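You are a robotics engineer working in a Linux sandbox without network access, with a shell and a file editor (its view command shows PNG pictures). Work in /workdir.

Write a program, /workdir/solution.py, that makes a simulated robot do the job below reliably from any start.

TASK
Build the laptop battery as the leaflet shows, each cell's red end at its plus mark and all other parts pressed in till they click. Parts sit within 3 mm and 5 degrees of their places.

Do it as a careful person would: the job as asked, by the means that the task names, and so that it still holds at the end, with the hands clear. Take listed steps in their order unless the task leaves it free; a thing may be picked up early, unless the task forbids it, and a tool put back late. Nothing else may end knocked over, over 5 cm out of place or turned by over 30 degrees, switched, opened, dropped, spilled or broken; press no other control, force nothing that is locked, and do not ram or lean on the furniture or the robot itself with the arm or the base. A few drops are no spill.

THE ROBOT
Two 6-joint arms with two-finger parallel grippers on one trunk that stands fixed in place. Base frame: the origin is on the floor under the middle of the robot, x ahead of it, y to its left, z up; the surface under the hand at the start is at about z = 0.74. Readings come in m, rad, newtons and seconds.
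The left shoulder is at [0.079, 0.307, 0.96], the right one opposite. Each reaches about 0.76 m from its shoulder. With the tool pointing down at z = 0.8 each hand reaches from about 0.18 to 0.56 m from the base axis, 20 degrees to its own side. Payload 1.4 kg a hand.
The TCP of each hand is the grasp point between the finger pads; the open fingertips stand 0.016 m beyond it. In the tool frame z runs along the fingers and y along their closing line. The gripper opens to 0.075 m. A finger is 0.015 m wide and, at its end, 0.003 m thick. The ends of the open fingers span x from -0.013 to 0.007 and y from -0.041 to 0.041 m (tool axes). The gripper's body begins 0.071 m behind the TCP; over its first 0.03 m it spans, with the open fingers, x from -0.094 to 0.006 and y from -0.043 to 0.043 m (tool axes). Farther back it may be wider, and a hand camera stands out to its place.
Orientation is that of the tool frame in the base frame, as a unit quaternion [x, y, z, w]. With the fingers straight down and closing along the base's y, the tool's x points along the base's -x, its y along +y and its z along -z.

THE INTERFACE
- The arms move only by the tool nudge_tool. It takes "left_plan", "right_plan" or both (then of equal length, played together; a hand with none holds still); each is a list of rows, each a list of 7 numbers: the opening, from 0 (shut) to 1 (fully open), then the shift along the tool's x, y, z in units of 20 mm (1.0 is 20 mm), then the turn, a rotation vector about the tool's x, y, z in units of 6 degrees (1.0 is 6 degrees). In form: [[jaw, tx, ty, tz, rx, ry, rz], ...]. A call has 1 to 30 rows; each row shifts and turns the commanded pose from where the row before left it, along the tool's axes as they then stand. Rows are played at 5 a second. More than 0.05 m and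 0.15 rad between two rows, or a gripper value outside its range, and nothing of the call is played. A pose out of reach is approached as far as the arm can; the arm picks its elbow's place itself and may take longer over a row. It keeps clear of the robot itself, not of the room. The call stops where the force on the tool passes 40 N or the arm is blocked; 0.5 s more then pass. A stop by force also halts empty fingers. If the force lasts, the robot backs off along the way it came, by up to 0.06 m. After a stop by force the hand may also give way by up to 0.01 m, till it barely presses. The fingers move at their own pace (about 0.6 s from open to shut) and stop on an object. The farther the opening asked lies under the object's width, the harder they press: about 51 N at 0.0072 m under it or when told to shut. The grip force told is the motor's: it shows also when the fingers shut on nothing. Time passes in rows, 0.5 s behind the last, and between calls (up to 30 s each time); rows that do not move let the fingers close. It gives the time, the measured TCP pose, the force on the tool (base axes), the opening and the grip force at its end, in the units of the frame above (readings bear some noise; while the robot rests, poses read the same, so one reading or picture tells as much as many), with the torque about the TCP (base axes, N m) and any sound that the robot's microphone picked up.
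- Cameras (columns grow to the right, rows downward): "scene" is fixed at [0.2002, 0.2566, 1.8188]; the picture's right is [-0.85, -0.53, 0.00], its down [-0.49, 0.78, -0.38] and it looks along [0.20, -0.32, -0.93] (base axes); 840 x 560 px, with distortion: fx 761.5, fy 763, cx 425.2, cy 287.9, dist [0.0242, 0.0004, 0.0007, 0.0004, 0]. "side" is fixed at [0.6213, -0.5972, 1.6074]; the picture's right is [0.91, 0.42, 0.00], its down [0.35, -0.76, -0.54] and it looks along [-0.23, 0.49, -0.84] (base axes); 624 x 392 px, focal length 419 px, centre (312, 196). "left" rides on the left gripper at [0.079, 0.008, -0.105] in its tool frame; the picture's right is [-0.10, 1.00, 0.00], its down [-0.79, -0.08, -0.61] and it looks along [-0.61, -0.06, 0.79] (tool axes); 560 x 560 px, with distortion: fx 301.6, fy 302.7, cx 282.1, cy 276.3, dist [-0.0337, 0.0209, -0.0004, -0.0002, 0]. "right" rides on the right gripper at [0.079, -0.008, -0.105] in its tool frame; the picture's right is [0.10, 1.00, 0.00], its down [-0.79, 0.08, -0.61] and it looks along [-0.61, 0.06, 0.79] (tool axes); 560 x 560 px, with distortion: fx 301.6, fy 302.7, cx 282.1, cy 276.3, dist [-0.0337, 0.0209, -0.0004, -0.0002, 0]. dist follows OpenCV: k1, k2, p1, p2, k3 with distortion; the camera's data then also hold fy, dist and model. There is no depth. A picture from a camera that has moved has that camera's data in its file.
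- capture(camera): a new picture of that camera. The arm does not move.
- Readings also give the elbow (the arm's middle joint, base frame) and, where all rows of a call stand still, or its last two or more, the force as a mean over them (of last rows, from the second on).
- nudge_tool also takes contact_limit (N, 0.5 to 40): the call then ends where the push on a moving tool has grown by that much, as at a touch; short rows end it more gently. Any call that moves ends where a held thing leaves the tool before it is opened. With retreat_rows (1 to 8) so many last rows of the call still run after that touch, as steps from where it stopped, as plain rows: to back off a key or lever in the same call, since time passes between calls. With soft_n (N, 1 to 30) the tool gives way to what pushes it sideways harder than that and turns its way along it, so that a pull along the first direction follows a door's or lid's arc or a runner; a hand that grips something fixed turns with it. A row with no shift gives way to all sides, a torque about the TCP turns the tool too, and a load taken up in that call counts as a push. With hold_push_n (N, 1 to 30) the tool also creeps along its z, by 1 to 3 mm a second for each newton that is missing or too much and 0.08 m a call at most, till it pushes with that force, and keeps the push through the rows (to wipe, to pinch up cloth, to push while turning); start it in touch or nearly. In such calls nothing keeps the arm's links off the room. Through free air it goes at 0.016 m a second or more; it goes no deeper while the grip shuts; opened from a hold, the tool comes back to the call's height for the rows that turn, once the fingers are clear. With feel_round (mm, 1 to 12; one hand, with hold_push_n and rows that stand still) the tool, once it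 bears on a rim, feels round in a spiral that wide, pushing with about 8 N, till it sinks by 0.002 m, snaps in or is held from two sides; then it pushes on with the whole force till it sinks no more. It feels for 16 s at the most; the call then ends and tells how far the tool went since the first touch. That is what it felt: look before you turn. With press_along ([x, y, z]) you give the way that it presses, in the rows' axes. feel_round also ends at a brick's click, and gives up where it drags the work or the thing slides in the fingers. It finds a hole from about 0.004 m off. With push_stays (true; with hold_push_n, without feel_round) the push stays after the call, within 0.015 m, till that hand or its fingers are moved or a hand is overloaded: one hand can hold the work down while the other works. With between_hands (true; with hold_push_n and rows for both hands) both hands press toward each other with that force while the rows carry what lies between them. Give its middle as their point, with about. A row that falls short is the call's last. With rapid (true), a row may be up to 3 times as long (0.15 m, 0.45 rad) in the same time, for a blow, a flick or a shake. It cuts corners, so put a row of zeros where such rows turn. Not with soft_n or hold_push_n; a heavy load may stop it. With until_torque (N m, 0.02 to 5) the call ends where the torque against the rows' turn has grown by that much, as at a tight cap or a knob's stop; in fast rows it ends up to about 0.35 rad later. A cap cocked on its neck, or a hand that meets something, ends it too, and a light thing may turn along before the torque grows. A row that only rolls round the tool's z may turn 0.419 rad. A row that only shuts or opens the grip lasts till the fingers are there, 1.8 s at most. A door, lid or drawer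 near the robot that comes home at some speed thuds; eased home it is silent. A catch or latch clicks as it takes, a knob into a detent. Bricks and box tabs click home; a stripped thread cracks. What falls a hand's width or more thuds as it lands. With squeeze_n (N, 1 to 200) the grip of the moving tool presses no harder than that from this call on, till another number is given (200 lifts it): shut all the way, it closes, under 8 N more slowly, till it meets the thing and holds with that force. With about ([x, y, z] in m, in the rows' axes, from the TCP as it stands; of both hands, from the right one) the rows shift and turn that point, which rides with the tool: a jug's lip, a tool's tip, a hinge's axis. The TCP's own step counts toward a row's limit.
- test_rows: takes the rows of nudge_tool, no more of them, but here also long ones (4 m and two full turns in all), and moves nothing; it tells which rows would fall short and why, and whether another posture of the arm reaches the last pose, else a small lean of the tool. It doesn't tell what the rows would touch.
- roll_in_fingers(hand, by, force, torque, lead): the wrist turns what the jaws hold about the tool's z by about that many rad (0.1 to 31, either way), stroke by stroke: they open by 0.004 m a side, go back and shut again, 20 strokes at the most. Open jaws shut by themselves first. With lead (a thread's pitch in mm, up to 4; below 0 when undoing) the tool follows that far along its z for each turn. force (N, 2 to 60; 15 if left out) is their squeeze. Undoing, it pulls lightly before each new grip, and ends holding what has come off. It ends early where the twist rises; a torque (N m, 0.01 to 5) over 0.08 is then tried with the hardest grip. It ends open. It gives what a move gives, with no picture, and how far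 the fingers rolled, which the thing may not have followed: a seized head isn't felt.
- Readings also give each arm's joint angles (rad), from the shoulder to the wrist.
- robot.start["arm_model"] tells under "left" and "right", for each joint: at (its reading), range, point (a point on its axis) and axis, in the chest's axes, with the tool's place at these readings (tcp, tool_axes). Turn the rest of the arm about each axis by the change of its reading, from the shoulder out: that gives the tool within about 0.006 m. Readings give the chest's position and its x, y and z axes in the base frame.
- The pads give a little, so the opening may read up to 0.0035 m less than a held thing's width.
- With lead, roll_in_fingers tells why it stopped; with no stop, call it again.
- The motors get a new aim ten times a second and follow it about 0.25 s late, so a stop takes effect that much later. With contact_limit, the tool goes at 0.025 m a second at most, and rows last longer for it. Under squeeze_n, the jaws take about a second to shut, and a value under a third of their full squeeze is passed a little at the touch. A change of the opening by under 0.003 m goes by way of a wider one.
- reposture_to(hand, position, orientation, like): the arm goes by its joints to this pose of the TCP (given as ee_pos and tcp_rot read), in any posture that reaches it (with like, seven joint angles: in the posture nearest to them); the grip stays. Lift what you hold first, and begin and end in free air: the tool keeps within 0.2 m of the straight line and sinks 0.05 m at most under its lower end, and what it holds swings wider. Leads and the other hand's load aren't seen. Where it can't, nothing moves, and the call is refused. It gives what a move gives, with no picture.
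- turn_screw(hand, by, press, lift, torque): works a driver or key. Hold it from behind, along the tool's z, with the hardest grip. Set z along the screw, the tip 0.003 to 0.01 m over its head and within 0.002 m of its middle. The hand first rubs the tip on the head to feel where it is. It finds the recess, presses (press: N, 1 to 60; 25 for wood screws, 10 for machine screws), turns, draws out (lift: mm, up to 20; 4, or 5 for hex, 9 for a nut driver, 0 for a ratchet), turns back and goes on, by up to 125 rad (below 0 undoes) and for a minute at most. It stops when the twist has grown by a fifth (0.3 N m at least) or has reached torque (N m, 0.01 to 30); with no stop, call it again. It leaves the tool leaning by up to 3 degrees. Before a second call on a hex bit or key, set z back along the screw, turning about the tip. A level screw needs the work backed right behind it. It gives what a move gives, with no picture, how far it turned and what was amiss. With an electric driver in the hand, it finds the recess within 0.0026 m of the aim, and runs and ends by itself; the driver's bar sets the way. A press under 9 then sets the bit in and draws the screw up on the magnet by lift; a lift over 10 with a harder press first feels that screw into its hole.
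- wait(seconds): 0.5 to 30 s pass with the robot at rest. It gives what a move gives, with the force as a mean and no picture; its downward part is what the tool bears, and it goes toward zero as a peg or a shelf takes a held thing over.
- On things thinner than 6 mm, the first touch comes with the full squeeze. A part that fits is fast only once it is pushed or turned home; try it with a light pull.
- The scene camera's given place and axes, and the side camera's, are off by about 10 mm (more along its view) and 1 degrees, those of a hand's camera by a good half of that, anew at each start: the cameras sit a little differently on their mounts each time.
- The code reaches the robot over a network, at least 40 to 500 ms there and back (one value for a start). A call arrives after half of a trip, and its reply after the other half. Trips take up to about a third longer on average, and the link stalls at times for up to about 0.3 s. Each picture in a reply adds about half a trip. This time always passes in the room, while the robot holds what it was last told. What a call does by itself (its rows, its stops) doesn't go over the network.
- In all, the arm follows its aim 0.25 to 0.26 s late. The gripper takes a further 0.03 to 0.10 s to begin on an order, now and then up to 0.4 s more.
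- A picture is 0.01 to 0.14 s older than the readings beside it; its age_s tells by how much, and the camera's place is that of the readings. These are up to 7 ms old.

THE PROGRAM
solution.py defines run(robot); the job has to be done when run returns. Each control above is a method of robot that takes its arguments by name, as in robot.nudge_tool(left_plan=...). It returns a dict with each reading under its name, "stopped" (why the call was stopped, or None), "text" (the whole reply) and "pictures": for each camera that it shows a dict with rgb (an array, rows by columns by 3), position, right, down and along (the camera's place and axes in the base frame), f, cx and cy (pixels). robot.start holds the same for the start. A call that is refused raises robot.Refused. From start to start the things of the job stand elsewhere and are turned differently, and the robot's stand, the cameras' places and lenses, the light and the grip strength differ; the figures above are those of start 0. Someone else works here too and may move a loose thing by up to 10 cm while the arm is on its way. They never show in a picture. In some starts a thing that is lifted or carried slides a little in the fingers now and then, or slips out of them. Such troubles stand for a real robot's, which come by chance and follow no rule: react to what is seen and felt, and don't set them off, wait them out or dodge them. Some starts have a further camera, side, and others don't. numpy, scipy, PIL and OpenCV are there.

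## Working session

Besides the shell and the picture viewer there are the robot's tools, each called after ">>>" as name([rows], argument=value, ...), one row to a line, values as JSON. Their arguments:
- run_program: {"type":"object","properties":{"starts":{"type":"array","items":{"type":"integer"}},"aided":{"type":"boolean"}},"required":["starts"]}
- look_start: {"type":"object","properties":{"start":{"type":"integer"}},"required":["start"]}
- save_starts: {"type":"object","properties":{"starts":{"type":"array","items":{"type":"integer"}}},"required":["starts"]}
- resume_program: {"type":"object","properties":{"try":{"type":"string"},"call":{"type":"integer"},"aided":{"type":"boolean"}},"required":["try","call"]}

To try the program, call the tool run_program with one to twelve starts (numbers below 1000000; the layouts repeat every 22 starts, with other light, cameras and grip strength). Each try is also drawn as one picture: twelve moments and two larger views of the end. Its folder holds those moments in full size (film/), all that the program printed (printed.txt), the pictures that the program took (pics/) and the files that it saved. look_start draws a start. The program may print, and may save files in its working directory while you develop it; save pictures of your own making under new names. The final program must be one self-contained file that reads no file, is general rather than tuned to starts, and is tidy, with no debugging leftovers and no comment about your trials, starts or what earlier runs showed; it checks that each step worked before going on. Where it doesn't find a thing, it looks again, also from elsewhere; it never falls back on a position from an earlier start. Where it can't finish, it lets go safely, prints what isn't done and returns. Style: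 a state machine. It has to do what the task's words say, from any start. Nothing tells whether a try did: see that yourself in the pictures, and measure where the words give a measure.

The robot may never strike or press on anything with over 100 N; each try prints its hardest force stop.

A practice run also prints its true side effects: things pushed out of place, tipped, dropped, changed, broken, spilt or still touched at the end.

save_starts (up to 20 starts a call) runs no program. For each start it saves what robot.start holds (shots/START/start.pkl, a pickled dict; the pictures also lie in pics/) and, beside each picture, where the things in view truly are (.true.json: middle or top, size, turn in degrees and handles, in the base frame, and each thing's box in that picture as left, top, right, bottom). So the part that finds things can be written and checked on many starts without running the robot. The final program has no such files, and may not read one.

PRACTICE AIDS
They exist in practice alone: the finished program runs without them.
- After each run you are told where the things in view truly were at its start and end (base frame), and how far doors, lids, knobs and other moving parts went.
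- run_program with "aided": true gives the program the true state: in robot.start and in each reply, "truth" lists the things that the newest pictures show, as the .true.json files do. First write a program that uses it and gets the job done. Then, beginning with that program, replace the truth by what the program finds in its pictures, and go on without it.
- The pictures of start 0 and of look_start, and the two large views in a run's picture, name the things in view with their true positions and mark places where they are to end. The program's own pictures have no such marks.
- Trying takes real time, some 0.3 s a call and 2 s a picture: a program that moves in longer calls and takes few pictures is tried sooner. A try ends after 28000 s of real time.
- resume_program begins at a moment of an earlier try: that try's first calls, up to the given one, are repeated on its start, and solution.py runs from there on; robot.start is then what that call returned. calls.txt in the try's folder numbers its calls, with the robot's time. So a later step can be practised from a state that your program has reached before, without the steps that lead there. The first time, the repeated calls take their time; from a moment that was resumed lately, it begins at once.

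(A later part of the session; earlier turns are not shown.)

```bash
cd /workdir; cat src/k_plan.py; cat src/e_parts.py
```

```text
# ---------------------------------------------------------------- planning (costs are in points; 30 is a detour)

DETOUR = 30.0


def finger_points(opening):
    """Points on the fingers (tool frame), for one opening or a stack of them."""
    z, share, side, outer = choices(np.array([16, 12, 6, -1, -10, -22, -38, -50, -62]) * MM, np.linspace(0, 1, 4), (-1, 1), (0, 1))
    thick, back = finger_section(z)
    y = side * (np.asarray(opening)[..., None] / 2 + outer * thick)
    return np.stack(np.broadcast_arrays(back + share * (FINGER_FRONT - back), y, z), -1)


def fingertip(R):
    """The lowest point of the shut fingertips (tool frame), for one orientation or a stack of them."""
    x = 1.5 * MM - 5.4 * MM * np.clip(R[..., 2, 0] / 0.2, -1, 1)
    return np.stack([x, 0 * x, 0 * x + TIP], -1)


def bulk_points():
    """Points on the gripper's body and its camera (tool frame)."""
    slabs = [choices(np.linspace(-0.094, 0.006, 6), np.linspace(-half, half, count), [z])
             for half, count, z in ((0.045, 5, -0.071), (0.08, 8, -0.1), (0.05, 4, -0.16))]
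    slabs += [choices([x], (-0.03, 0.0, 0.03), [z]) for x, z in ((0.062, -0.118), (0.079, -0.105), (0.094, -0.094), (0.108, -0.115))]
    return np.vstack([np.stack(slab, -1) for slab in slabs])


BULK = bulk_points()


def placed(poses, points):
    return points @ poses[..., :3, :3].swapaxes(-1, -2) + poses[..., None, :3, 3]


def backed(T, distance):
    """Tool poses, drawn back along the fingers."""
    return shifted(T, -distance * T[..., :3, 2])


def reach_cost(arm, poses, others):
    room = np.minimum(arm.room(poses), arm.room(others))
    return np.where(room > 0.03, 60 * np.maximum(0.2 - room, 0), np.inf)


def table_cost(poses):
    """The cost of the gripper's body coming near the table."""
    lowest = placed(poses, BULK)[..., 2].min(-1) - TABLE_Z
    return np.maximum(0.012 - lowest, 0) * 500 + np.maximum(0.002 - lowest, 0) * 6000


class Surroundings:
    """What the hand may run into: the table's maps, the jig and posed shapes."""

    def __init__(self, table, bodies):
        self.table, self.bodies = table, bodies

    def crowding(self, P, margin, radius=0.0):
        """The cost of sets of balls (the last axis but one) coming within the margin of the bodies."""
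        cost, low, high = np.zeros(P.shape[:-2]), P.reshape(-1, 3).min(0), P.reshape(-1, 3).max(0)
        near = P[..., 2] < TABLE_Z + 0.04 + margin + radius
        for shape, T in self.bodies:
            corners = apply(T, shape.corners)
            if (corners.max(0) > low - margin - radius).all() and (corners.min(0) < high + margin + radius).all():
                beyond = abs(apply(inv(T), P[near]) - (shape.least + shape.most) / 2) - shape.size / 2
                if shape.round:
                    beyond[:, 1:] = np.hypot(*(beyond[:, 1:] + shape.size[1:] / 2).T)[:, None] - shape.size[1] / 2
                away = np.full(near.shape, np.inf)
                away[near] = beyond.max(1) - radius
                away = away.min(-1)
                cost += 8 * np.clip(1 - away / margin, 0, 1) + 12 * np.clip(-away / MM, 0, 5)
        return cost

    def cost(self, poses, points, margin):
        """The cost of the hand, with these further points, standing at each of the poses."""
        fingers, body = placed(poses, points), placed(poses, BULK)
        P = np.concatenate([fingers, body], -2)
        height, cost = P[..., 2] - TABLE_Z, table_cost(poses) + 500 * np.maximum(0.13 - P[..., 0].min(-1), 0)
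        for heights, weight in ((self.table.heights, 1000), (self.table.near_heights, 300)):
            top = self.table.at(heights, P)
            cost += weight * np.clip(np.where(top > 0, top + 0.005 - height, 0).max(-1), 0, 0.04)
        return cost + self.crowding(fingers, margin) + self.crowding(body, 3 * MM, 7 * MM)


class Part:
    """A loose part; whether it may not stand level, and whether it may be something else."""

    def __init__(self, kind, T, askew=False, doubtful=False):
        self.kind, self.pose, self.askew, self.doubtful = kind, T, askew, doubtful


class Grips:
    """The ways to grip a part: the tool's pose in the part's frame before (pick) and after (hold) the fingers shut.

    Some let a toppled part be stood up; by the others it can only be moved as it lies."""

    def __init__(self, kind, P):
        rows, upright, height = [], P[2, 2] > 0.9, abs(P[2, :3]) @ kind.size
        level = np.argsort(abs(P[2, :3]))[:2]
        for axis, run in zip(level, kind.size[level[::-1]]):
            if kind.size[axis] < 0.07:
                skews = np.array([0, -5, 5, -10, 10, -18, 18, -25, 25][:9 if run > kind.size[axis] else 3])
                alongs = np.array([0, -0.5, 0.5, -1, 1]) * (run / 2 - 0.012) if run > 0.035 else [0] if upright else [-run / 6, run / 6]
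                rows.append(np.stack(choices([axis], [run], (0, 180), np.arange(-54, 55, 6), alongs, skews, (0, -5, 5), (12, 6)), 1))
        axis, run, flip, pitch, along, skew, lean, slack = np.vstack(rows).T
        axis = axis.astype(int)
        self.width = kind.size[axis]
        self.opening = np.minimum(self.width / np.cos(skew * DEGREE) + 0.025 * abs(np.tan(skew * DEGREE)) + slack * MM, FULL_OPENING)
        heading = np.degrees(np.arctan2(P[1, axis], P[0, axis])) - 90 + flip
        self.fit_to_seat = upright & (axis == 1) & (abs(pitch) <= 30) & (abs(skew) <= 10) & (abs(along) < 0.06)
        lift = np.where(self.fit_to_seat, kind.lift, min(kind.lift, height / 4))

        def tool(skew, lean):
            R = pointing(heading + skew, pitch, lean)
            lowest = placed(pose(R), finger_points(self.opening)[:, :16])[..., 2].min(1)
            place = P[:3, 3] - R @ [1 * MM, 0, 13 * MM] + along[:, None] * pointing(heading)[..., 0]
            place[:, 2] = P[2, 3] - height / 2 + lift - lowest
            return inv(P) @ pose(R, place)

        self.pick, self.hold = tool(skew, lean), tool(0 * skew, 0 * lean)
        self.cost = (0.25 * abs(pitch) + 0.02 * np.maximum(abs(pitch) - 30, 0) ** 2 + abs(skew) * (0.3 + 6 * run) + 0.8 * abs(lean)
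                     + 40 * abs(along) / run + 1.2 * np.maximum(12 - (self.opening - self.width) / MM, 0) + 5 * (axis != 1))
        standing = shifted(self.hold, UP * (TABLE_Z + kind.size[2] / 2))
        tips = placed(standing, finger_points(self.width)[:, :16])[..., 2].min(1) - TABLE_Z
        erecting = np.where(axis == kind.long, table_cost(standing) + 5000 * np.maximum(MM - tips, 0), np.inf)
        self.stands = upright | (erecting < DETOUR)
        self.cost += 0 if upright else np.where(self.stands, erecting, 2 * DETOUR)


def seating_costs(arm, seat, tray, holds, around=None):
    """For each hold and each way into the seat, what it costs; with around, the neighbours count too."""
    kind = seat.kind
    poses = shifted(tray @ seat.ways @ holds[:, None], UP * kind.drop)
    cost = seat.costs + reach_cost(arm, poses, shifted(poses, UP * (kind.rim + 0.02)))
    cost += 0.3 * np.degrees(np.arccos(np.clip(-holds[:, None, 2, 2], -1, 1)))
    return cost + (around.cost(poses, finger_points(kind.size[1] + kind.slack), 1.5 * MM) if around else 0)


class Pick:
    """The cheapest way for an arm to take a part to a seat, at once (direct) or by way of a free spot.

    Grips like those at the tool poses in failures cost more."""

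    def __init__(self, arm, part, seat, tray, around, failures, bound):
        self.arm, self.part, self.cost = arm, part, bound
        grips = Grips(part.kind, part.pose)
        poses = part.pose @ grips.pick
        own = grips.cost + reach_cost(arm, poses, backed(poses, 0.05))
        for T in failures:
            own += 12 * np.exp(-((poses[:, :3, :3] - T[:3, :3]) ** 2).sum((1, 2)) / 0.3 - (gap(T, part.pose)[0] / 0.08) ** 2)
        least = np.full(len(own), DETOUR)
        k = grips.fit_to_seat & (own < bound)
        least[k] = np.minimum(seating_costs(arm, seat, tray, grips.hold[k]).min(1), DETOUR)
        for k in np.array_split(np.argsort(own + least), len(least) // 120):
            if (own + least)[k[0]] >= self.cost:
                break
            seating = np.where(least[k] < DETOUR, seating_costs(arm, seat, tray, grips.hold[k], around).min(1), np.inf)
            risk = around.cost(poses[k], finger_points(grips.opening[k]), 4 * MM)
            cost = own[k] + np.where(part.doubtful & (risk > 20), np.inf, risk) + np.minimum(seating, DETOUR)
            if cost.min() < self.cost:
                best, self.cost, self.direct = k[cost.argmin()], cost.min(), seating[cost.argmin()] < DETOUR
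                self.grip, self.opening, self.width = grips.pick[best], grips.opening[best], grips.width[best]
                self.rest = np.eye(3) if grips.stands[best] else part.pose[:3, :3]


def free_spot(pick, hold, seat, arms, tray, around):
    """Where to put a held part so that one of the arms can take it to its seat, or stand it up, from there."""
    arm, kind, table = pick.arm, seat.kind, around.table
    x, y, yaw = choices(np.arange(-0.18, 0.2, 0.02), np.arange(-0.24, 0.25, 0.04), np.arange(0, 360, 30))
    spots = tray @ pose(Rotation.from_euler("z", yaw[:, None], degrees=True).as_matrix() @ pick.rest, np.c_[x, y, 0 * x])
    spots[:, 2, 3] = TABLE_Z + abs(pick.rest[2]) @ kind.size / 2
    body = np.stack(choices(*(np.linspace(-size / 2, size / 2, 2 + int(size / 0.012)) for size in kind.size)), -1)
    bare = table.mat & ~table.grown(table.racks | table.jig, 0.02) & ~table.grown(table.clutter, 0.012)
    cost = reach_cost(arm, spots @ hold, shifted(spots @ hold, UP * 0.03)) + 20 * np.hypot(x, y) + 60 * np.maximum(0.3 - spots[:, 0, 3], 0)
    k = np.isfinite(cost) & table.at(bare, placed(spots, body)).all(1)
    if not k.any():
        return None
    spots, cost = spots[k], cost[k] + 3 * around.crowding(placed(spots[k], body), 0.03)
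    grips, onward, next_grips = Grips(kind, pose(pick.rest, UP * TABLE_Z)), np.full(len(spots), 3 * DETOUR), 0 * spots + hold
    upright = pick.rest[2, 2] > 0.9
    k = np.nonzero((grips.fit_to_seat if upright else grips.stands) & (abs(grips.pick - grips.hold).max((1, 2)) < 1e-6))[0]
    for other in arms if len(k) else ():
        after = grips.cost[k] + 4 * (other is not arm) + (seating_costs(other, seat, tray, grips.hold[k], around).min(1) if upright else 0)
        for grip, price in zip(grips.pick[k][np.argsort(after)[:24]], np.sort(after)):
            price = price + reach_cost(other, spots @ grip, backed(spots @ grip, 0.05))
            next_grips[price < onward], onward = grip, np.minimum(onward, price)
    k = np.argsort(cost + onward)[:400]
    cost = cost[k] + onward[k] + sum(around.cost(spots[k] @ T, finger_points(pick.width + 0.012), 6 * MM) for T in (hold, next_grips[k]))
    return spots[k[cost.argmin()]]


# ---------------------------------------------------------------- the kit

def tray_solids():
    """The tray. Origin: between the cell rows on its floor; x toward the channel, plus marks toward -y."""
    solids = [("tray", -22.75, 32.8, -135, 135, -3.65, -0.05),
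              ("rim", -22.75, -20.5, -112.1, 112.1, 0, 8.15), ("rim", 30.5, 32.8, -112.1, 112.1, 0, 8.15),
              ("rim", 20.5, 22.6, -109.85, 109.85, 0, 8.15)]
    for y in (-71, 0, 71):
        solids += [("rim", -1.36, 1.36, y - 32.3, y + 32.3, 0, 8.05)]
        for x in (-11, 11):
            solids += [("plus", x - 6.25, x + 6.25, y - 22.4, y - 18.8, -0.05, 0),
                       ("plus", x - 1.8, x + 1.8, y - 26.85, y - 14.35, -0.05, 0),
                       ("minus", x - 1.8, x + 1.8, y + 15.55, y + 25.65, -0.05, 0)]
    return solids + [("rim", -20.5, 30.5, s * 109.85, s * 112.1, 0, 8.15) for s in (-1, 1)]


def jig_solids():
    """The jig, in the frame of a tray that lies midway between its stops."""
    solids = [("jig", -33.55, 43.55, -145.9, 145.9, -4.0, -3.65),
              ("jig", -29.3, -25.2, -60.8, 60.8, -3.65, 0.6), ("jig", 35.2, 39.3, -60.8, 60.8, -3.65, 0.6)]
    return solids + [("jig", -7.5, 17.5, s * 137.25, s * 141.7, -3.65, 0.6) for s in (-1, 1)]


def block_shape(size, colour, marks=None):
    """A block about its middle, less its rounded edges; marks: colour, count, pitch, length, width on top, height."""
    x, y, z = (np.array(size) - 0.7) / 2
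    solids = [(colour, -x, x, -y, y, -z, z)]
    if marks:
        ink, count, pitch, length, width, height = marks
        for at in (np.arange(count) - (count - 1) / 2) * pitch:
            solids += [(ink, at - length / 2, at + length / 2, -y - 0.2, y + 0.2, -height / 2, height / 2)]
            if width:
                solids += [(ink, at - length / 2, at + length / 2, -width / 2, width / 2, z + 0.1, z + 0.2)]
    return Shape(solids, spacing=1.0)


def cell_shape():
    """A cell about its middle, its red end toward +x."""
    return Shape([("green", -32.2, 23.6, -9, 9, -9, 9), ("red", 23.6, 32.2, -9.1, 9.1, -9.1, 9.1)], round_=True)


def lid_shape():
    """The lid about the middle of its height; its windows lie on the side of +y."""
    top, skirt = 7.25, -4.4
    solids = [("lid", -112.2, 112.2, -27.8, 27.8, skirt, top), ("label", -54.8, 54.8, -20.8, 9.3, top, top + 0.05),
              ("hole", -12.5, 24.7, 17.7, 24.2, top, top + 0.05), ("hole", 40.0, 63.4, 18.7, 23.2, top, top + 0.05)]
    for s in (-1, 1):
        solids += [("lid", s * 112.2, s * 114.3, -9.8, 9.8, -top, -0.3)]
        solids += [("lid", s * 69.4, s * 89.3, u * 27.8, u * 29.8, -top, -0.3) for u in (-1, 1)]
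    return Shape(solids, spacing=2.0)


class Kind:
    """A sort of part. Its frame: origin in the middle, x along its length, z up when it is fitted.

    In mm: lift is how far over its underside the fingertips grip it, rim how far over its seat it may catch,
    drop how far over its seat it is let go, and slack how far the fingers then open. Pale parts resemble the racks."""

    def __init__(self, name, size, shape, lift=9.5, rim=8.15, drop=1.5, slack=6.0, pale=False):
        self.name, self.size, self.directed = name, np.array(size) * MM, isinstance(shape, Shape)
        self.shape = shape if self.directed else block_shape(size, *shape)
        self.lift, self.rim, self.drop, self.slack, self.pale = lift * MM, rim * MM, drop * MM, slack * MM, pale
        self.long = self.size[:2].argmax()
        self.rests = [rot(np.eye(3)[self.long] * turn * DEGREE) for turn in ((0,) if self.directed else (0, 90, -90))]


class Seat:
    """A part's place in the tray (mm, degrees), the ways in which it may go in, and what each costs."""

    def __init__(self, kind, x, y, yaw, floor=0.0):
        self.kind, self.pose = kind, pose(rot_z(yaw * DEGREE), np.array([x, y, floor]) * MM + UP * kind.size[2] / 2)
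        flip, roll = choices((0, 180)[:2 - kind.directed], (0, -7, 7, -14, 14) if kind is CELL else (0, -3, 3))
        self.ways = self.pose @ pose(Rotation.from_euler("ZX", np.c_[flip, roll], degrees=True).as_matrix())
        self.costs = abs(roll) * (0.6 if kind is CELL else 5.0)
        if kind is LID:
            self.ways[:, 0, 3] += 1.2 * MM

    def distance(self, other):
        """The gap between two seats' parts."""
        reach = sum(abs(seat.pose[:2, :3]) @ seat.kind.size / 2 for seat in (self, other))
        return (abs(self.pose - other.pose)[:2, 3] - reach).max()


TRAY, JIG = Shape(tray_solids(), spacing=2.0), Shape(jig_solids(), spacing=2.0)
TRAY_IN_JIG = Shape(tray_solids() + jig_solids(), spacing=2.0)
PLATE = Kind("contact plate", (40, 5, 18), ("orange", ("steel", 1, 0, 33.5, 0, 9)))
BOARD = Kind("protection board", (80, 7, 16), ("board", ("chip", 4, 17.25, 10.8, 4.8, 5.6)))
CONNECTOR = Kind("connector block", (38, 7, 18), ("white", ("gold", 8, 4.4, 1.3, 4.5, 6)), pale=True)
GAUGE = Kind("charge gauge", (26, 7, 17), ("blue", ("lamp", 5, 4.6, 2.2, 4.9, 6)))
SENSOR = Kind("heat sensor", (16, 7, 17), ("yellow", ("chip", 1, 0, 4.8, 4.8, 5.6)))
CELL = Kind("cell", (65, 18, 18), cell_shape(), lift=6, rim=17, drop=19)
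LID = Kind("lid", (224.4, 55.6, 14.5), lid_shape(), lift=3, rim=9, drop=11, slack=12)
TAB = Kind("locking tab", (14, 30, 16), ("red",), rim=4.5, drop=0)
PAD = Kind("grey pad", (20, 11.2, 8), ("grey",), lift=4, rim=3.5, drop=0, pale=True)

LEAFLET = ([Seat(PLATE, 0, y, 0) for y in (-106.5, -35.5, 35.5, 106.5)]
           + [Seat(kind, 26.5, y, 90) for kind, y in ((BOARD, 63.7), (CONNECTOR, -5.95), (GAUGE, -51.6), (SENSOR, -89.4))]
           + [Seat(CELL, x, y, -90) for y in (-71, 0, 71) for x in (11, -11)]
           + [Seat(LID, 5, 0, -90, floor=6.7)]
           + [Seat(TAB, 5, y, 90) for y in (-125, 125)]
           + [Seat(PAD, -0.75, y, 90, floor=22.3) for y in (-91.2, 91.2)])
```

```bash
cd /workdir; sed -n 272,315p src/m_job.py; cat src/h_arm.py
```

```text
        say("  opened")
        self.rise(height)

    def stand_over(self, seat, alongs, height, opening, turns=(0, 180)):
        """Bring the handier arm over a seat; gives the pose at which the fingertips are that high over its middle."""
        along, turn, pitch = choices(alongs, turns, np.arange(-36, 37, 6))
        frame = self.tray.pose @ seat.pose
        R = pointing(yaw_of(frame) / DEGREE + turn, pitch)
        poses = pose(R, apply(frame, np.c_[along, 0 * along, height + 0 * along])) @ pose(None, -fingertip(R))
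        cost = 0.25 * abs(pitch) + 100 * abs(along) + self.around().cost(shifted(poses, UP * 3 * MM), finger_points(opening), 1.5 * MM)
        change = 14 * np.minimum(np.linalg.norm(R - self.arm.pose[:3, :3], axis=(1, 2)), 1)
        costs = np.array([cost + reach_cost(arm, poses, shifted(poses, UP * 0.04)) + (change if arm is self.arm else 20) for arm in self.arms])
        if not np.isfinite(costs.min()):
            raise Jolt("out of reach")
        hand, best = np.unravel_index(costs.argmin(), costs.shape)
        in_tray = inv(self.tray.pose) @ poses[best]
        self.use(self.arms[hand])
        self.arm.jaw = opening / FULL_OPENING
        over = pose(poses[best, :3, :3], (*poses[best, :2, 3], max(poses[best, 2, 3], frame[2, 3]) + 0.028))
        if gap(self.arm.pose, over)[0] > 0.025 or gap(self.arm.pose, over)[1] > 0.15:
            self.travel(over)
            self.look([] if seat in self.fitted else [(seat.kind.shape, frame)])
        return self.tray.pose @ in_tray

    def tap(self, seat, along, forces):
        """Press on the seat's part with the shut fingertips, harder and harder; true if it clicks."""
        fast = self.ear.fast
        T = self.stand_over(seat, [along], seat.kind.size[2] / 2, 0.0, range(0, 360, 30 if seat.kind is LID else 180))
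        arm, tip = self.arm, fingertip(T)
        arm.line(shifted(T, UP * (min(seat.kind.rim, 8 * MM) + 4 * MM)))
        if arm.opening > 2 * MM:
            arm.set_opening(0)
        arm.line(shifted(T, UP * 5 * MM), 0.004, push=(0, 0, 0))
        if np.linalg.norm((apply(arm.pose, tip) - apply(T, tip))[:2]) > 1.5 * MM:
            arm.settle(shifted(T, UP * 6 * MM), COARSE * [1, 1, 2, 1, 1, 1], tip, 2)
        arm.line(T, 0.003, push=-UP)
        for force in forces:
            arm.play(arm.joints([T]) * 2, [-UP * force] * 2)
            say("  tap", force, (apply(arm.pose, tip) - apply(T, tip)) * 1e3)
            if self.ear.fast > fast:
                break
        arm.play(arm.joints([T]) * 2, [-UP * force / 2, 0 * UP])
        self.tray.loosen(0.7 * MM, 0.3 * DEGREE)
        self.rise(0.02)


class Friction:
    """How far the joints rest from their aims: a Kalman filter.

    For each joint an offset and a friction, both with a part that goes with the load; and a shift of the
    whole aim that wanders with the way commanded."""

    GUESS = np.array([[0, -1, -1.5, -0.5, 0, 0], [0, -0.1, 0, 0, 0, 0], [3.8, 6, 5.8, 6.3, 4.8, 5], [0, 1.05, 0.5, 0, 0, 0]]) * 1e-3
    PRIOR = np.array([[1, 2, 2, 1.5, 1, 1], [0, 0.3, 0.3, 1, 1, 0], [1, 2, 2, 1.5, 1, 1], [0, 0.3, 0.3, 1, 1, 0]]) * 1e-3
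    SCATTER = np.array([1.0, 2.8, 2.0, 1.4, 2.0, 2.2]) * 1e-3
    WANDER, RANGE = 1.3 * MM, 25 * MM

    def __init__(self, calibration):
        self.kin, self.load = calibration.kin, calibration.load
        self.x = np.r_[self.GUESS.ravel(), np.zeros(3)]
        self.P = np.diag(np.r_[self.PRIOR.ravel(), [self.WANDER] * 3] ** 2)

    def slope(self, q, way):
        load = self.load(q)
        return np.hstack([np.diag(f) for f in (np.ones(6), load, way, way * abs(load))]
                         + [-np.linalg.inv(self.kin.jacobian(q))[:, :3]])

    def lead(self, q, way):
        return self.slope(q, way) @ self.x

    def travel(self, distance):
        keep = np.r_[np.ones(24), [math.exp(-distance / self.RANGE)] * 3]
        self.x *= keep
        self.P = self.P * np.outer(keep, keep) + np.diag(1 - keep ** 2) * self.WANDER ** 2

    def learn(self, q, aim, way):
        """Take in where the joints came to rest; way is 0 for those that were not drawn along."""
        k = way != 0
        H = self.slope(q, way)[k]
        S = H @ self.P @ H.T + np.diag(self.SCATTER[k] ** 2)
        miss = (aim - q)[k] - H @ self.x
        if k.any() and miss @ np.linalg.solve(S, miss) < 30:
            gain = self.P @ H.T @ np.linalg.inv(S)
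            self.x += gain @ miss
            self.P -= gain @ S @ gain.T


# ---------------------------------------------------------------- the arms

class Jolt(Exception):
    """A move was stopped by the robot, or could not be made."""


class Ear:
    """Counts the parts that were heard to snap in and to pop loose."""

    def __init__(self):
        self.snaps = self.pops = 0

    def hear(self, reply):
        heard = reply.get("heard") or ""
        self.snaps, self.pops = self.snaps + heard.count("snap"), self.pops + heard.count("pop")

    @property
    def fast(self):
        return self.snaps - self.pops


class Arm:
    """One arm. Its poses are true poses of the tool; calibration and friction turn them into rows."""

    STIFFNESS = np.array([80.0, 80.0, 80.0, 12.0, 12.0, 12.0])

    def __init__(self, robot, hand, estimate, ear):
        start = robot.start
        self.robot, self.hand, self.ear = robot, hand, ear
        self.kin = Kinematics(start["arm_model"][hand], pose(np.array(start["chest axes"]).T, start["chest position"]))
        self.calibration = Calibration(self.kin, estimate)
        self.friction = Friction(self.calibration)
        self.told_mount = inv(self.kin.tool) @ View(start["pictures"][hand]).told
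        self.mount, self.balance = self.told_mount, np.ones(3)
        self.q, self.side, self.way = self.kin.at.copy(), np.zeros(6), np.zeros(6)
        self.command = self.kin.tool.copy()
        self.jaw, self.opening = 1.0, start[hand + "_opening"]
        self.force = np.zeros(3)

    @property
    def pose(self):
        return self.calibration.true_pose(self.q, self.side)

    def room(self, T):
        """How far (rad) the joints are from their limits at each of a stack of poses."""
        q = self.kin.solve(self.calibration.as_read(T))
        return np.minimum(self.kin.room(q - self.calibration.x[2]), q[..., 2] - self.kin.low[2] + 0.05)

    def within_reach(self, T):
        """T, drawn toward the arm's base as far as it must be."""
        inward = unit((self.kin.base - T[:3, 3]) * [1, 1, 0])
        poses = shifted(T, np.arange(0, 0.12, 0.005)[:, None] * inward)
        return poses[np.minimum(self.room(poses), 0.05).argmax()]

    def _take(self, q):
        self.side = np.clip(self.side + (q - self.q) / 0.003, -1, 1)
        self.q = q

    def _read(self, reply):
        """Take in a reply; place, orientation and joint angles together give finer angles than each alone."""
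        q = np.array(reply[self.hand + "_joint angles"])[Kinematics.JOINTS]
        T = self.kin.forward(q)
        turn = Rotation.from_quat(reply[self.hand + "_tcp_rot"]).as_matrix() @ T[:3, :3].T
        weights = 1 / np.array([0.04 * MM] * 3 + [0.0007] * 3)
        J = self.kin.jacobian(q) * weights[:, None]
        miss = np.r_[reply[self.hand + "_ee_pos"] - T[:3, 3], rotvec(turn)] * weights
        self._take(q + np.linalg.solve(J.T @ J + np.eye(6) / 0.0004 ** 2, J.T @ miss))
        self.opening, self.force = reply[self.hand + "_opening"], np.array(reply[self.hand + "_force"])
        self.ear.hear(reply)

    def look(self):
        reply = self.robot.capture(camera=self.hand)
        self.ear.hear(reply)
        view = View(reply["pictures"][self.hand], self.balance)
        self._take(self.kin.inverse(view.told @ inv(self.told_mount)))
        view.T, view.hidden = self.pose @ self.mount, gripper_mask(view, self.mount, self.opening)
        return view

    def _rows_to(self, aim):
        """Rows from the present command to these joint angles; the straighter the elbow, the shorter they are."""
        start, goal, rows = self.command, self.kin.forward(aim), []
        distance, angle = gap(start, goal)
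        elbows = self.kin.solve(start)[2], aim[2]
        bend = max(min(elbows) - self.kin.straight, 0.15)
        count = math.ceil(max(distance / min(0.045, 0.06 * bend), angle / 0.14, abs(elbows[1] - elbows[0]) / (0.16 * bend), 0.5))
        for k in range(count):
            T = blend(start, goal, (k + 1) / count)
            T[:3, 3] = np.round(T[:3, 3], 4)
            step = untwist(inv(self.command) @ T)
            rows.append([self.jaw] + (step[:3] / 0.02).tolist() + (step[3:] / (6 * DEGREE)).tolist())
            self.command = T
        self.friction.travel(distance)
        return rows

    def _send(self, rows, **options):
        """Play rows; false if they were cut short only because a thing that was let go stayed behind."""
        for first in range(0, len(rows), 30):
            reply = self.robot.nudge_tool(**{self.hand + "_plan": rows[first:first + 30]}, **options)
            self._read(reply)
            if reply["stopped"]:
                self.let_be()
                if self.jaw > 0 and "left the tool" in reply["stopped"]:
                    return False
                raise Jolt(reply["stopped"])
        return True

    def let_be(self):
        """Set the command to where the tool is."""
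        T = self.kin.forward(self.q)
        T[:3, 3] = np.round(T[:3, 3], 4)
        self._read(self.robot.reposture_to(hand=self.hand, position=T[:3, 3].tolist(),
                                           orientation=Rotation.from_matrix(T[:3, :3]).as_quat().tolist()))
        self.command, self.way = T, np.zeros(6)

    def play(self, goals, pushes=None):
        """Pass through these joint readings, leading each joint by its friction; pushes are forces to exert there.

        False if the arm ends far from the last of them."""
        start, at, rows = self.q, self.q, []
        drawn, turned = np.zeros(6), self.q
        for k, q in enumerate(goals):
            moves = abs(q - at) > 0.0007
            turned = np.where(moves & (np.sign(q - at) != drawn), at, turned)
            drawn, at = np.where(moves, np.sign(q - at), drawn), np.where(moves, q, at)
            self.way = np.where(drawn != 0, drawn, 0.6 * self.way)
            aim = q + self.friction.lead(q, self.way)
            if pushes is not None:
                aim += self.kin.jacobian(q)[:3].T @ pushes[k] / self.STIFFNESS
            rows += self._rows_to(np.clip(aim, self.kin.low + 0.01, self.kin.high - 0.01))
        if not self._send(rows + [[self.jaw] + [0.0] * 6] * (1 + (abs(goals[-1] - start).max() > 0.15))):
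            return False
        distance, angle = gap(self.kin.forward(self.q), self.kin.forward(goals[-1]))
        if distance > 0.02 or angle > 0.08:
            say("  astray", distance * 1e3, angle * 57.3, self.q[2])
            self.let_be()
            return False
        if pushes is None:
            self.friction.learn(self.q, self.kin.inverse(self.command), drawn * ((self.q - turned) * drawn > 0.002))
        return True

    def joints(self, poses):
        """The joint readings along a way of true poses."""
        if self.room(np.array(poses)).min() < -0.04:
            raise Jolt("out of reach")
        q, side, out = self.q, self.side, []
        for T in poses:
            side = np.clip(side + (self.calibration.readings(T, side) - q) / 0.003, -1, 1)
            q = self.calibration.readings(T, side)
            out.append(q)
        return out

    def line(self, T, step=0.008, push=None):
        """A straight move that eases out; with push, it ends exerting that force and may meet things."""
        for _ in range(2):
            start = self.pose
            distance, angle = gap(start, T)
            count = math.ceil(max(distance / step, angle / 0.08)) + 1
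            shares = [min(1.0, (k + 1) / max(count - 0.6, 1)) for k in range(count)]
            pushes = None if push is None else [np.zeros(3)] * (count - 1) + [np.asarray(push, float)]
            if self.play(self.joints([blend(start, T, s) for s in shares]), pushes) or push is not None:
                return
        raise Jolt("the arm does not get to its goal")

    def swing(self, T, step=0.035):
        """A move by the joints that eases in and out."""
        goal = self.joints([T])[0]
        distance, angle = gap(self.pose, T)
        count = math.ceil(max(distance / step, angle / 0.12, abs(goal - self.q).max() / 0.12)) + 2
        speeds = np.minimum(np.minimum(np.arange(1, count + 1) / 2, np.arange(count, 0, -1) ** 2 / 6), 1)
        if not self.play([self.q + s * (goal - self.q) for s in np.cumsum(speeds) / speeds.sum()]):
            self.line(T, 0.015)

    def settle(self, T, allowed, point=(0.0, 0.0, TIP), tries=4):
        """Bring a point of the tool to its place at T, within the allowed shifts and turns (base axes).

        The wrist alone is finer than the whole arm, so it is used where it will do."""
        for attempt in range(tries + 1):
            now = self.pose
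            miss = np.r_[apply(T, point) - apply(now, point), rotvec(T[:3, :3] @ now[:3, :3].T)] / allowed
            if abs(miss).max() < 1 or attempt == tries:
                return abs(miss).max() < 1
            J = carry(pose(None, now[:3, 3] - apply(now, point))) @ self.kin.jacobian(self.q) / allowed[:, None]
            step = np.r_[np.zeros(3), np.linalg.lstsq(J[:, 3:], miss, rcond=None)[0]]
            if abs(miss - J @ step).max() > 0.9:
                step = np.linalg.solve(J, miss)
            self.play([self.q + step])

    def relax(self):
        """Take the strain off the joints, so that the tool stays put when it is freed."""
        self.way = np.zeros(6)
        self.play([self.q], [np.zeros(3)])

    def set_opening(self, opening, squeeze=200):
        self.jaw = float(np.clip(opening / FULL_OPENING, 0, 1))
        self._send([[self.jaw] + [0.0] * 6] * 2, squeeze_n=squeeze)
```

```bash
cd /workdir; cat build.py ed.py ev.py lg.py ov.py; cat t22.py
```

```text
import glob as _g, os as _o
_t=''.join(open(f).read() for f in sorted(_g.glob('/workdir/src/*.py')))
if not _o.path.exists('/workdir/prog.py') or open('/workdir/prog.py').read()!=_t:
    open('/workdir/prog.%d.tmp'%_o.getpid(),'w').write(_t); _o.replace('/workdir/prog.%d.tmp'%_o.getpid(),'/workdir/prog.py')
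class F:
    def __init__(s,name): s.p='/workdir/src/%s.py'%name; s.s=open(s.p).read()
    def rep(s,a,b):
        assert s.s.count(a)==1,(a,s.s.count(a)); s.s=s.s.replace(a,b); open(s.p,'w').write(s.s); return s
    def between(s,a,b,new):
        assert s.s.count(a)==1,(a,s.s.count(a)); i=s.s.index(a); j=s.s.index(b,i) if b else len(s.s); s.s=s.s[:i]+new+s.s[j:]; open(s.p,'w').write(s.s); return s
"ev.py runprefix...: irregular events per part"
import sys,glob,re
for pre in sys.argv[1:]:
  for d in sorted(glob.glob('/workdir/runs/%s*/'%pre)):
    out=[]; cur=None; n=None; call=0
    try: L=open(d+'log.txt').read().split('\n')
    except: continue
    for l in L:
        m=re.match(r'STATE (\w+) call (\d+) real\d+ cpu\d+ (\d+) ?(.*?)( HEARD.*)?$',l)
        if m:
            call=int(m[2])
            if m[3]!=n: n=m[3]; cur=[n+':'+(m[4].split() or [''])[-1][:5]+'@%d'%call]; out.append(cur); seen={}
            s=m[1]; seen[s]=seen.get(s,0)+1
            if s in('search','set_down','mend','take_back','recover','abandon','examine'): cur.append(s[:5].upper()+'@%d'%call)
            elif s=='insert' and seen[s]>1: cur.append('ins')
            elif s=='approach' and prev=='choose' and prev2=='approach': cur.append('moved')
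            prev2=globals().get('prev'); prev=s
        elif cur is not None:
            w=l.split()
            if not w: continue
            if w[0]=='pick' and 'STAGED' in l: cur.append('stg%.0f'%float(w[2]))
            elif w[0]=='pick' and len(w)>2 and float(w[2])>40: cur.append('cost%.0f'%float(w[2]))
            elif w[0]=='astray': cur.append('astray%.0f'%float(w[1]))
            elif w[0]=='rub': cur.append('r')
            elif w[0]=='again': cur.append('a')
            elif w[0]=='tapped' and cur[0].split(':')[1].startswith('cell'): cur.append('t')
            elif w[0]=='pinched': cur.append('p')
            elif w[0]=='gripped' and float(w[1])<0.002: cur.append('EMPTY')
            elif w[0]=='JOLT': cur.append(l.strip()[5:60])
            elif w[0]=='hold':
                x=float(l.split('[')[1].split()[0])
                if abs(x)>1.6 or float(w[1])<0.3: cur.append('h%.1f/%.1f'%(x,float(w[1])))
            elif w[0]=='Traceback': cur.append('TRACEBACK')
        if cur is not None and 'pop' in l: cur.append('POP')
    print(d.split('/')[-2],'|',' | '.join(re.sub(r'(r )+r',lambda m:'r%d'%m[0].count('r'),' '.join(c)) for c in out if len(c)>1 and c[1:]!=['p'])[:1500])
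"compact log viewer: lg.py run from to [skip regex]"
import sys,glob,re
run=sys.argv[1]; a,b=int(sys.argv[2]),int(sys.argv[3]); skip=sys.argv[4] if len(sys.argv)>4 else 'look|found'
call=0; out=[]
for l in open(glob.glob('/workdir/runs/%s*/log.txt'%run)[0]):
    l=l.rstrip(); m=re.match(r'STATE (\w+) call (\d+) real\d+ cpu\d+ (\d+)(.*?)( HEARD.*)?$',l)
    if m: call=int(m[2]); l='\n%s@%d%s'%(m[1].upper(),call,(' #%s%s'%(m[3],m[4]) if m[1]=='choose' else '')+(m[5] or ''))
    elif re.match(r'  (%s)'%skip,l): l=l[l.index(' HEARD'):] if 'HEARD' in l else ''
    else:
        l=re.sub(r'-?\d+\.\d+',lambda x:x[0] if 'pick' in l or 'look' in l or 'found' in l or (x.start()<14 and '[' not in l[:x.start()]) else ('%.1f'%float(x[0])).replace('-0.0','0').replace('.0',''),l); l=' |'+l[1:]
    if a<=call<=b: out.append(l)
print(''.join(out))
import sys,cv2,glob,numpy as np
run=sys.argv[1]; nums=sys.argv[2:]; ims=[]; S=int(__import__('os').environ.get('S',440))
for n in nums:
    f=glob.glob('/workdir/runs/%s*/o/%04d.jpg'%(run,int(n)))[0]; im=cv2.imread(f); 
    c=__import__('os').environ.get('C')
    if c: x0,y0,w=map(int,c.split(',')); im=im[y0:y0+w,x0:x0+w]
    im=cv2.resize(im,(S,S),interpolation=cv2.INTER_AREA); cv2.putText(im,n,(5,18),0,0.6,(0,255,255),2); ims.append(im)
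cols=min(len(ims),1330//S)
while len(ims)%cols: ims.append(ims[0]*0)
cv2.imwrite('/workdir/v/a.png',np.vstack([np.hstack(ims[i:i+cols]) for i in range(0,len(ims),cols)]))
"t22.py run call: plan for each remaining block part as if it had toppled"
exec(open('wrap.py').read())
job=loadjob(glob.glob('runs/%s*/j/%04d_*'%(sys.argv[1],int(sys.argv[2])))[0])
def desc(T): return 'tilt %2.0f toolyaw %4.0f low %.1f'%(np.degrees(np.arccos(min(1,-T[2,2])))*np.sign(T[2,0]),np.degrees(np.arctan2(T[1,1],T[0,1]))-90,(apply(T,BULK)[:,2].min()-TABLE_Z)*1e3)
for part in list(job.loose):
    kind=part.kind
    if kind.directed or kind.name[:4] not in sys.argv[3]: continue
    seat=[s for s in job.seats if s.kind is kind][0]; keep=part.pose; part.pose=job.table.resting(kind,keep@pose(kind.rests[1])); print(kind.name,keep[:2,3])
    for step in range(4):
        t0=time.time(); p=min((Pick(a,part,seat,job.tray.pose,job.around(part),[],300) for a in job.arms),key=lambda p:p.cost)
        if p.cost>=300: print('   none'); break
        s='   %s %.0f %s %s stands %d'%(p.arm.hand,p.cost,'direct' if p.direct else 'STAGED',desc(part.pose@p.grip),p.rest[2,2]>0.9)
        if p.direct: print(s); break
        g=Grips(kind,part.pose); hold=g.hold[abs(g.pick-p.grip).max((1,2)).argmin()]
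        spot=free_spot(p,hold,seat,job.arms,job.tray.pose,job.around(part)); print(s,'->',spot[:2,3].round(2),desc(spot@hold),'risk %.0f'%job.around(part).cost((spot@hold)[None],finger_points(p.width+0.012),0.006)[0],'%.1fs'%(time.time()-t0)); part.pose=spot
    part.pose=keep
```

```bash
cd /workdir; echo "dict(truth=1,views=1,time=4200)" > opts.txt; python build.py; cat solution.py; df -h /workdir | tail -1; du -sh runs; free -m | head -2
```

```text
exec(open('/workdir/wrap.py').read())
/dev/vda        252G  6.7G   75G   9% /
4.9G	runs
               total        used        free      shared  buff/cache   available
Mem:            3984         370        3424          13         428        3613
```

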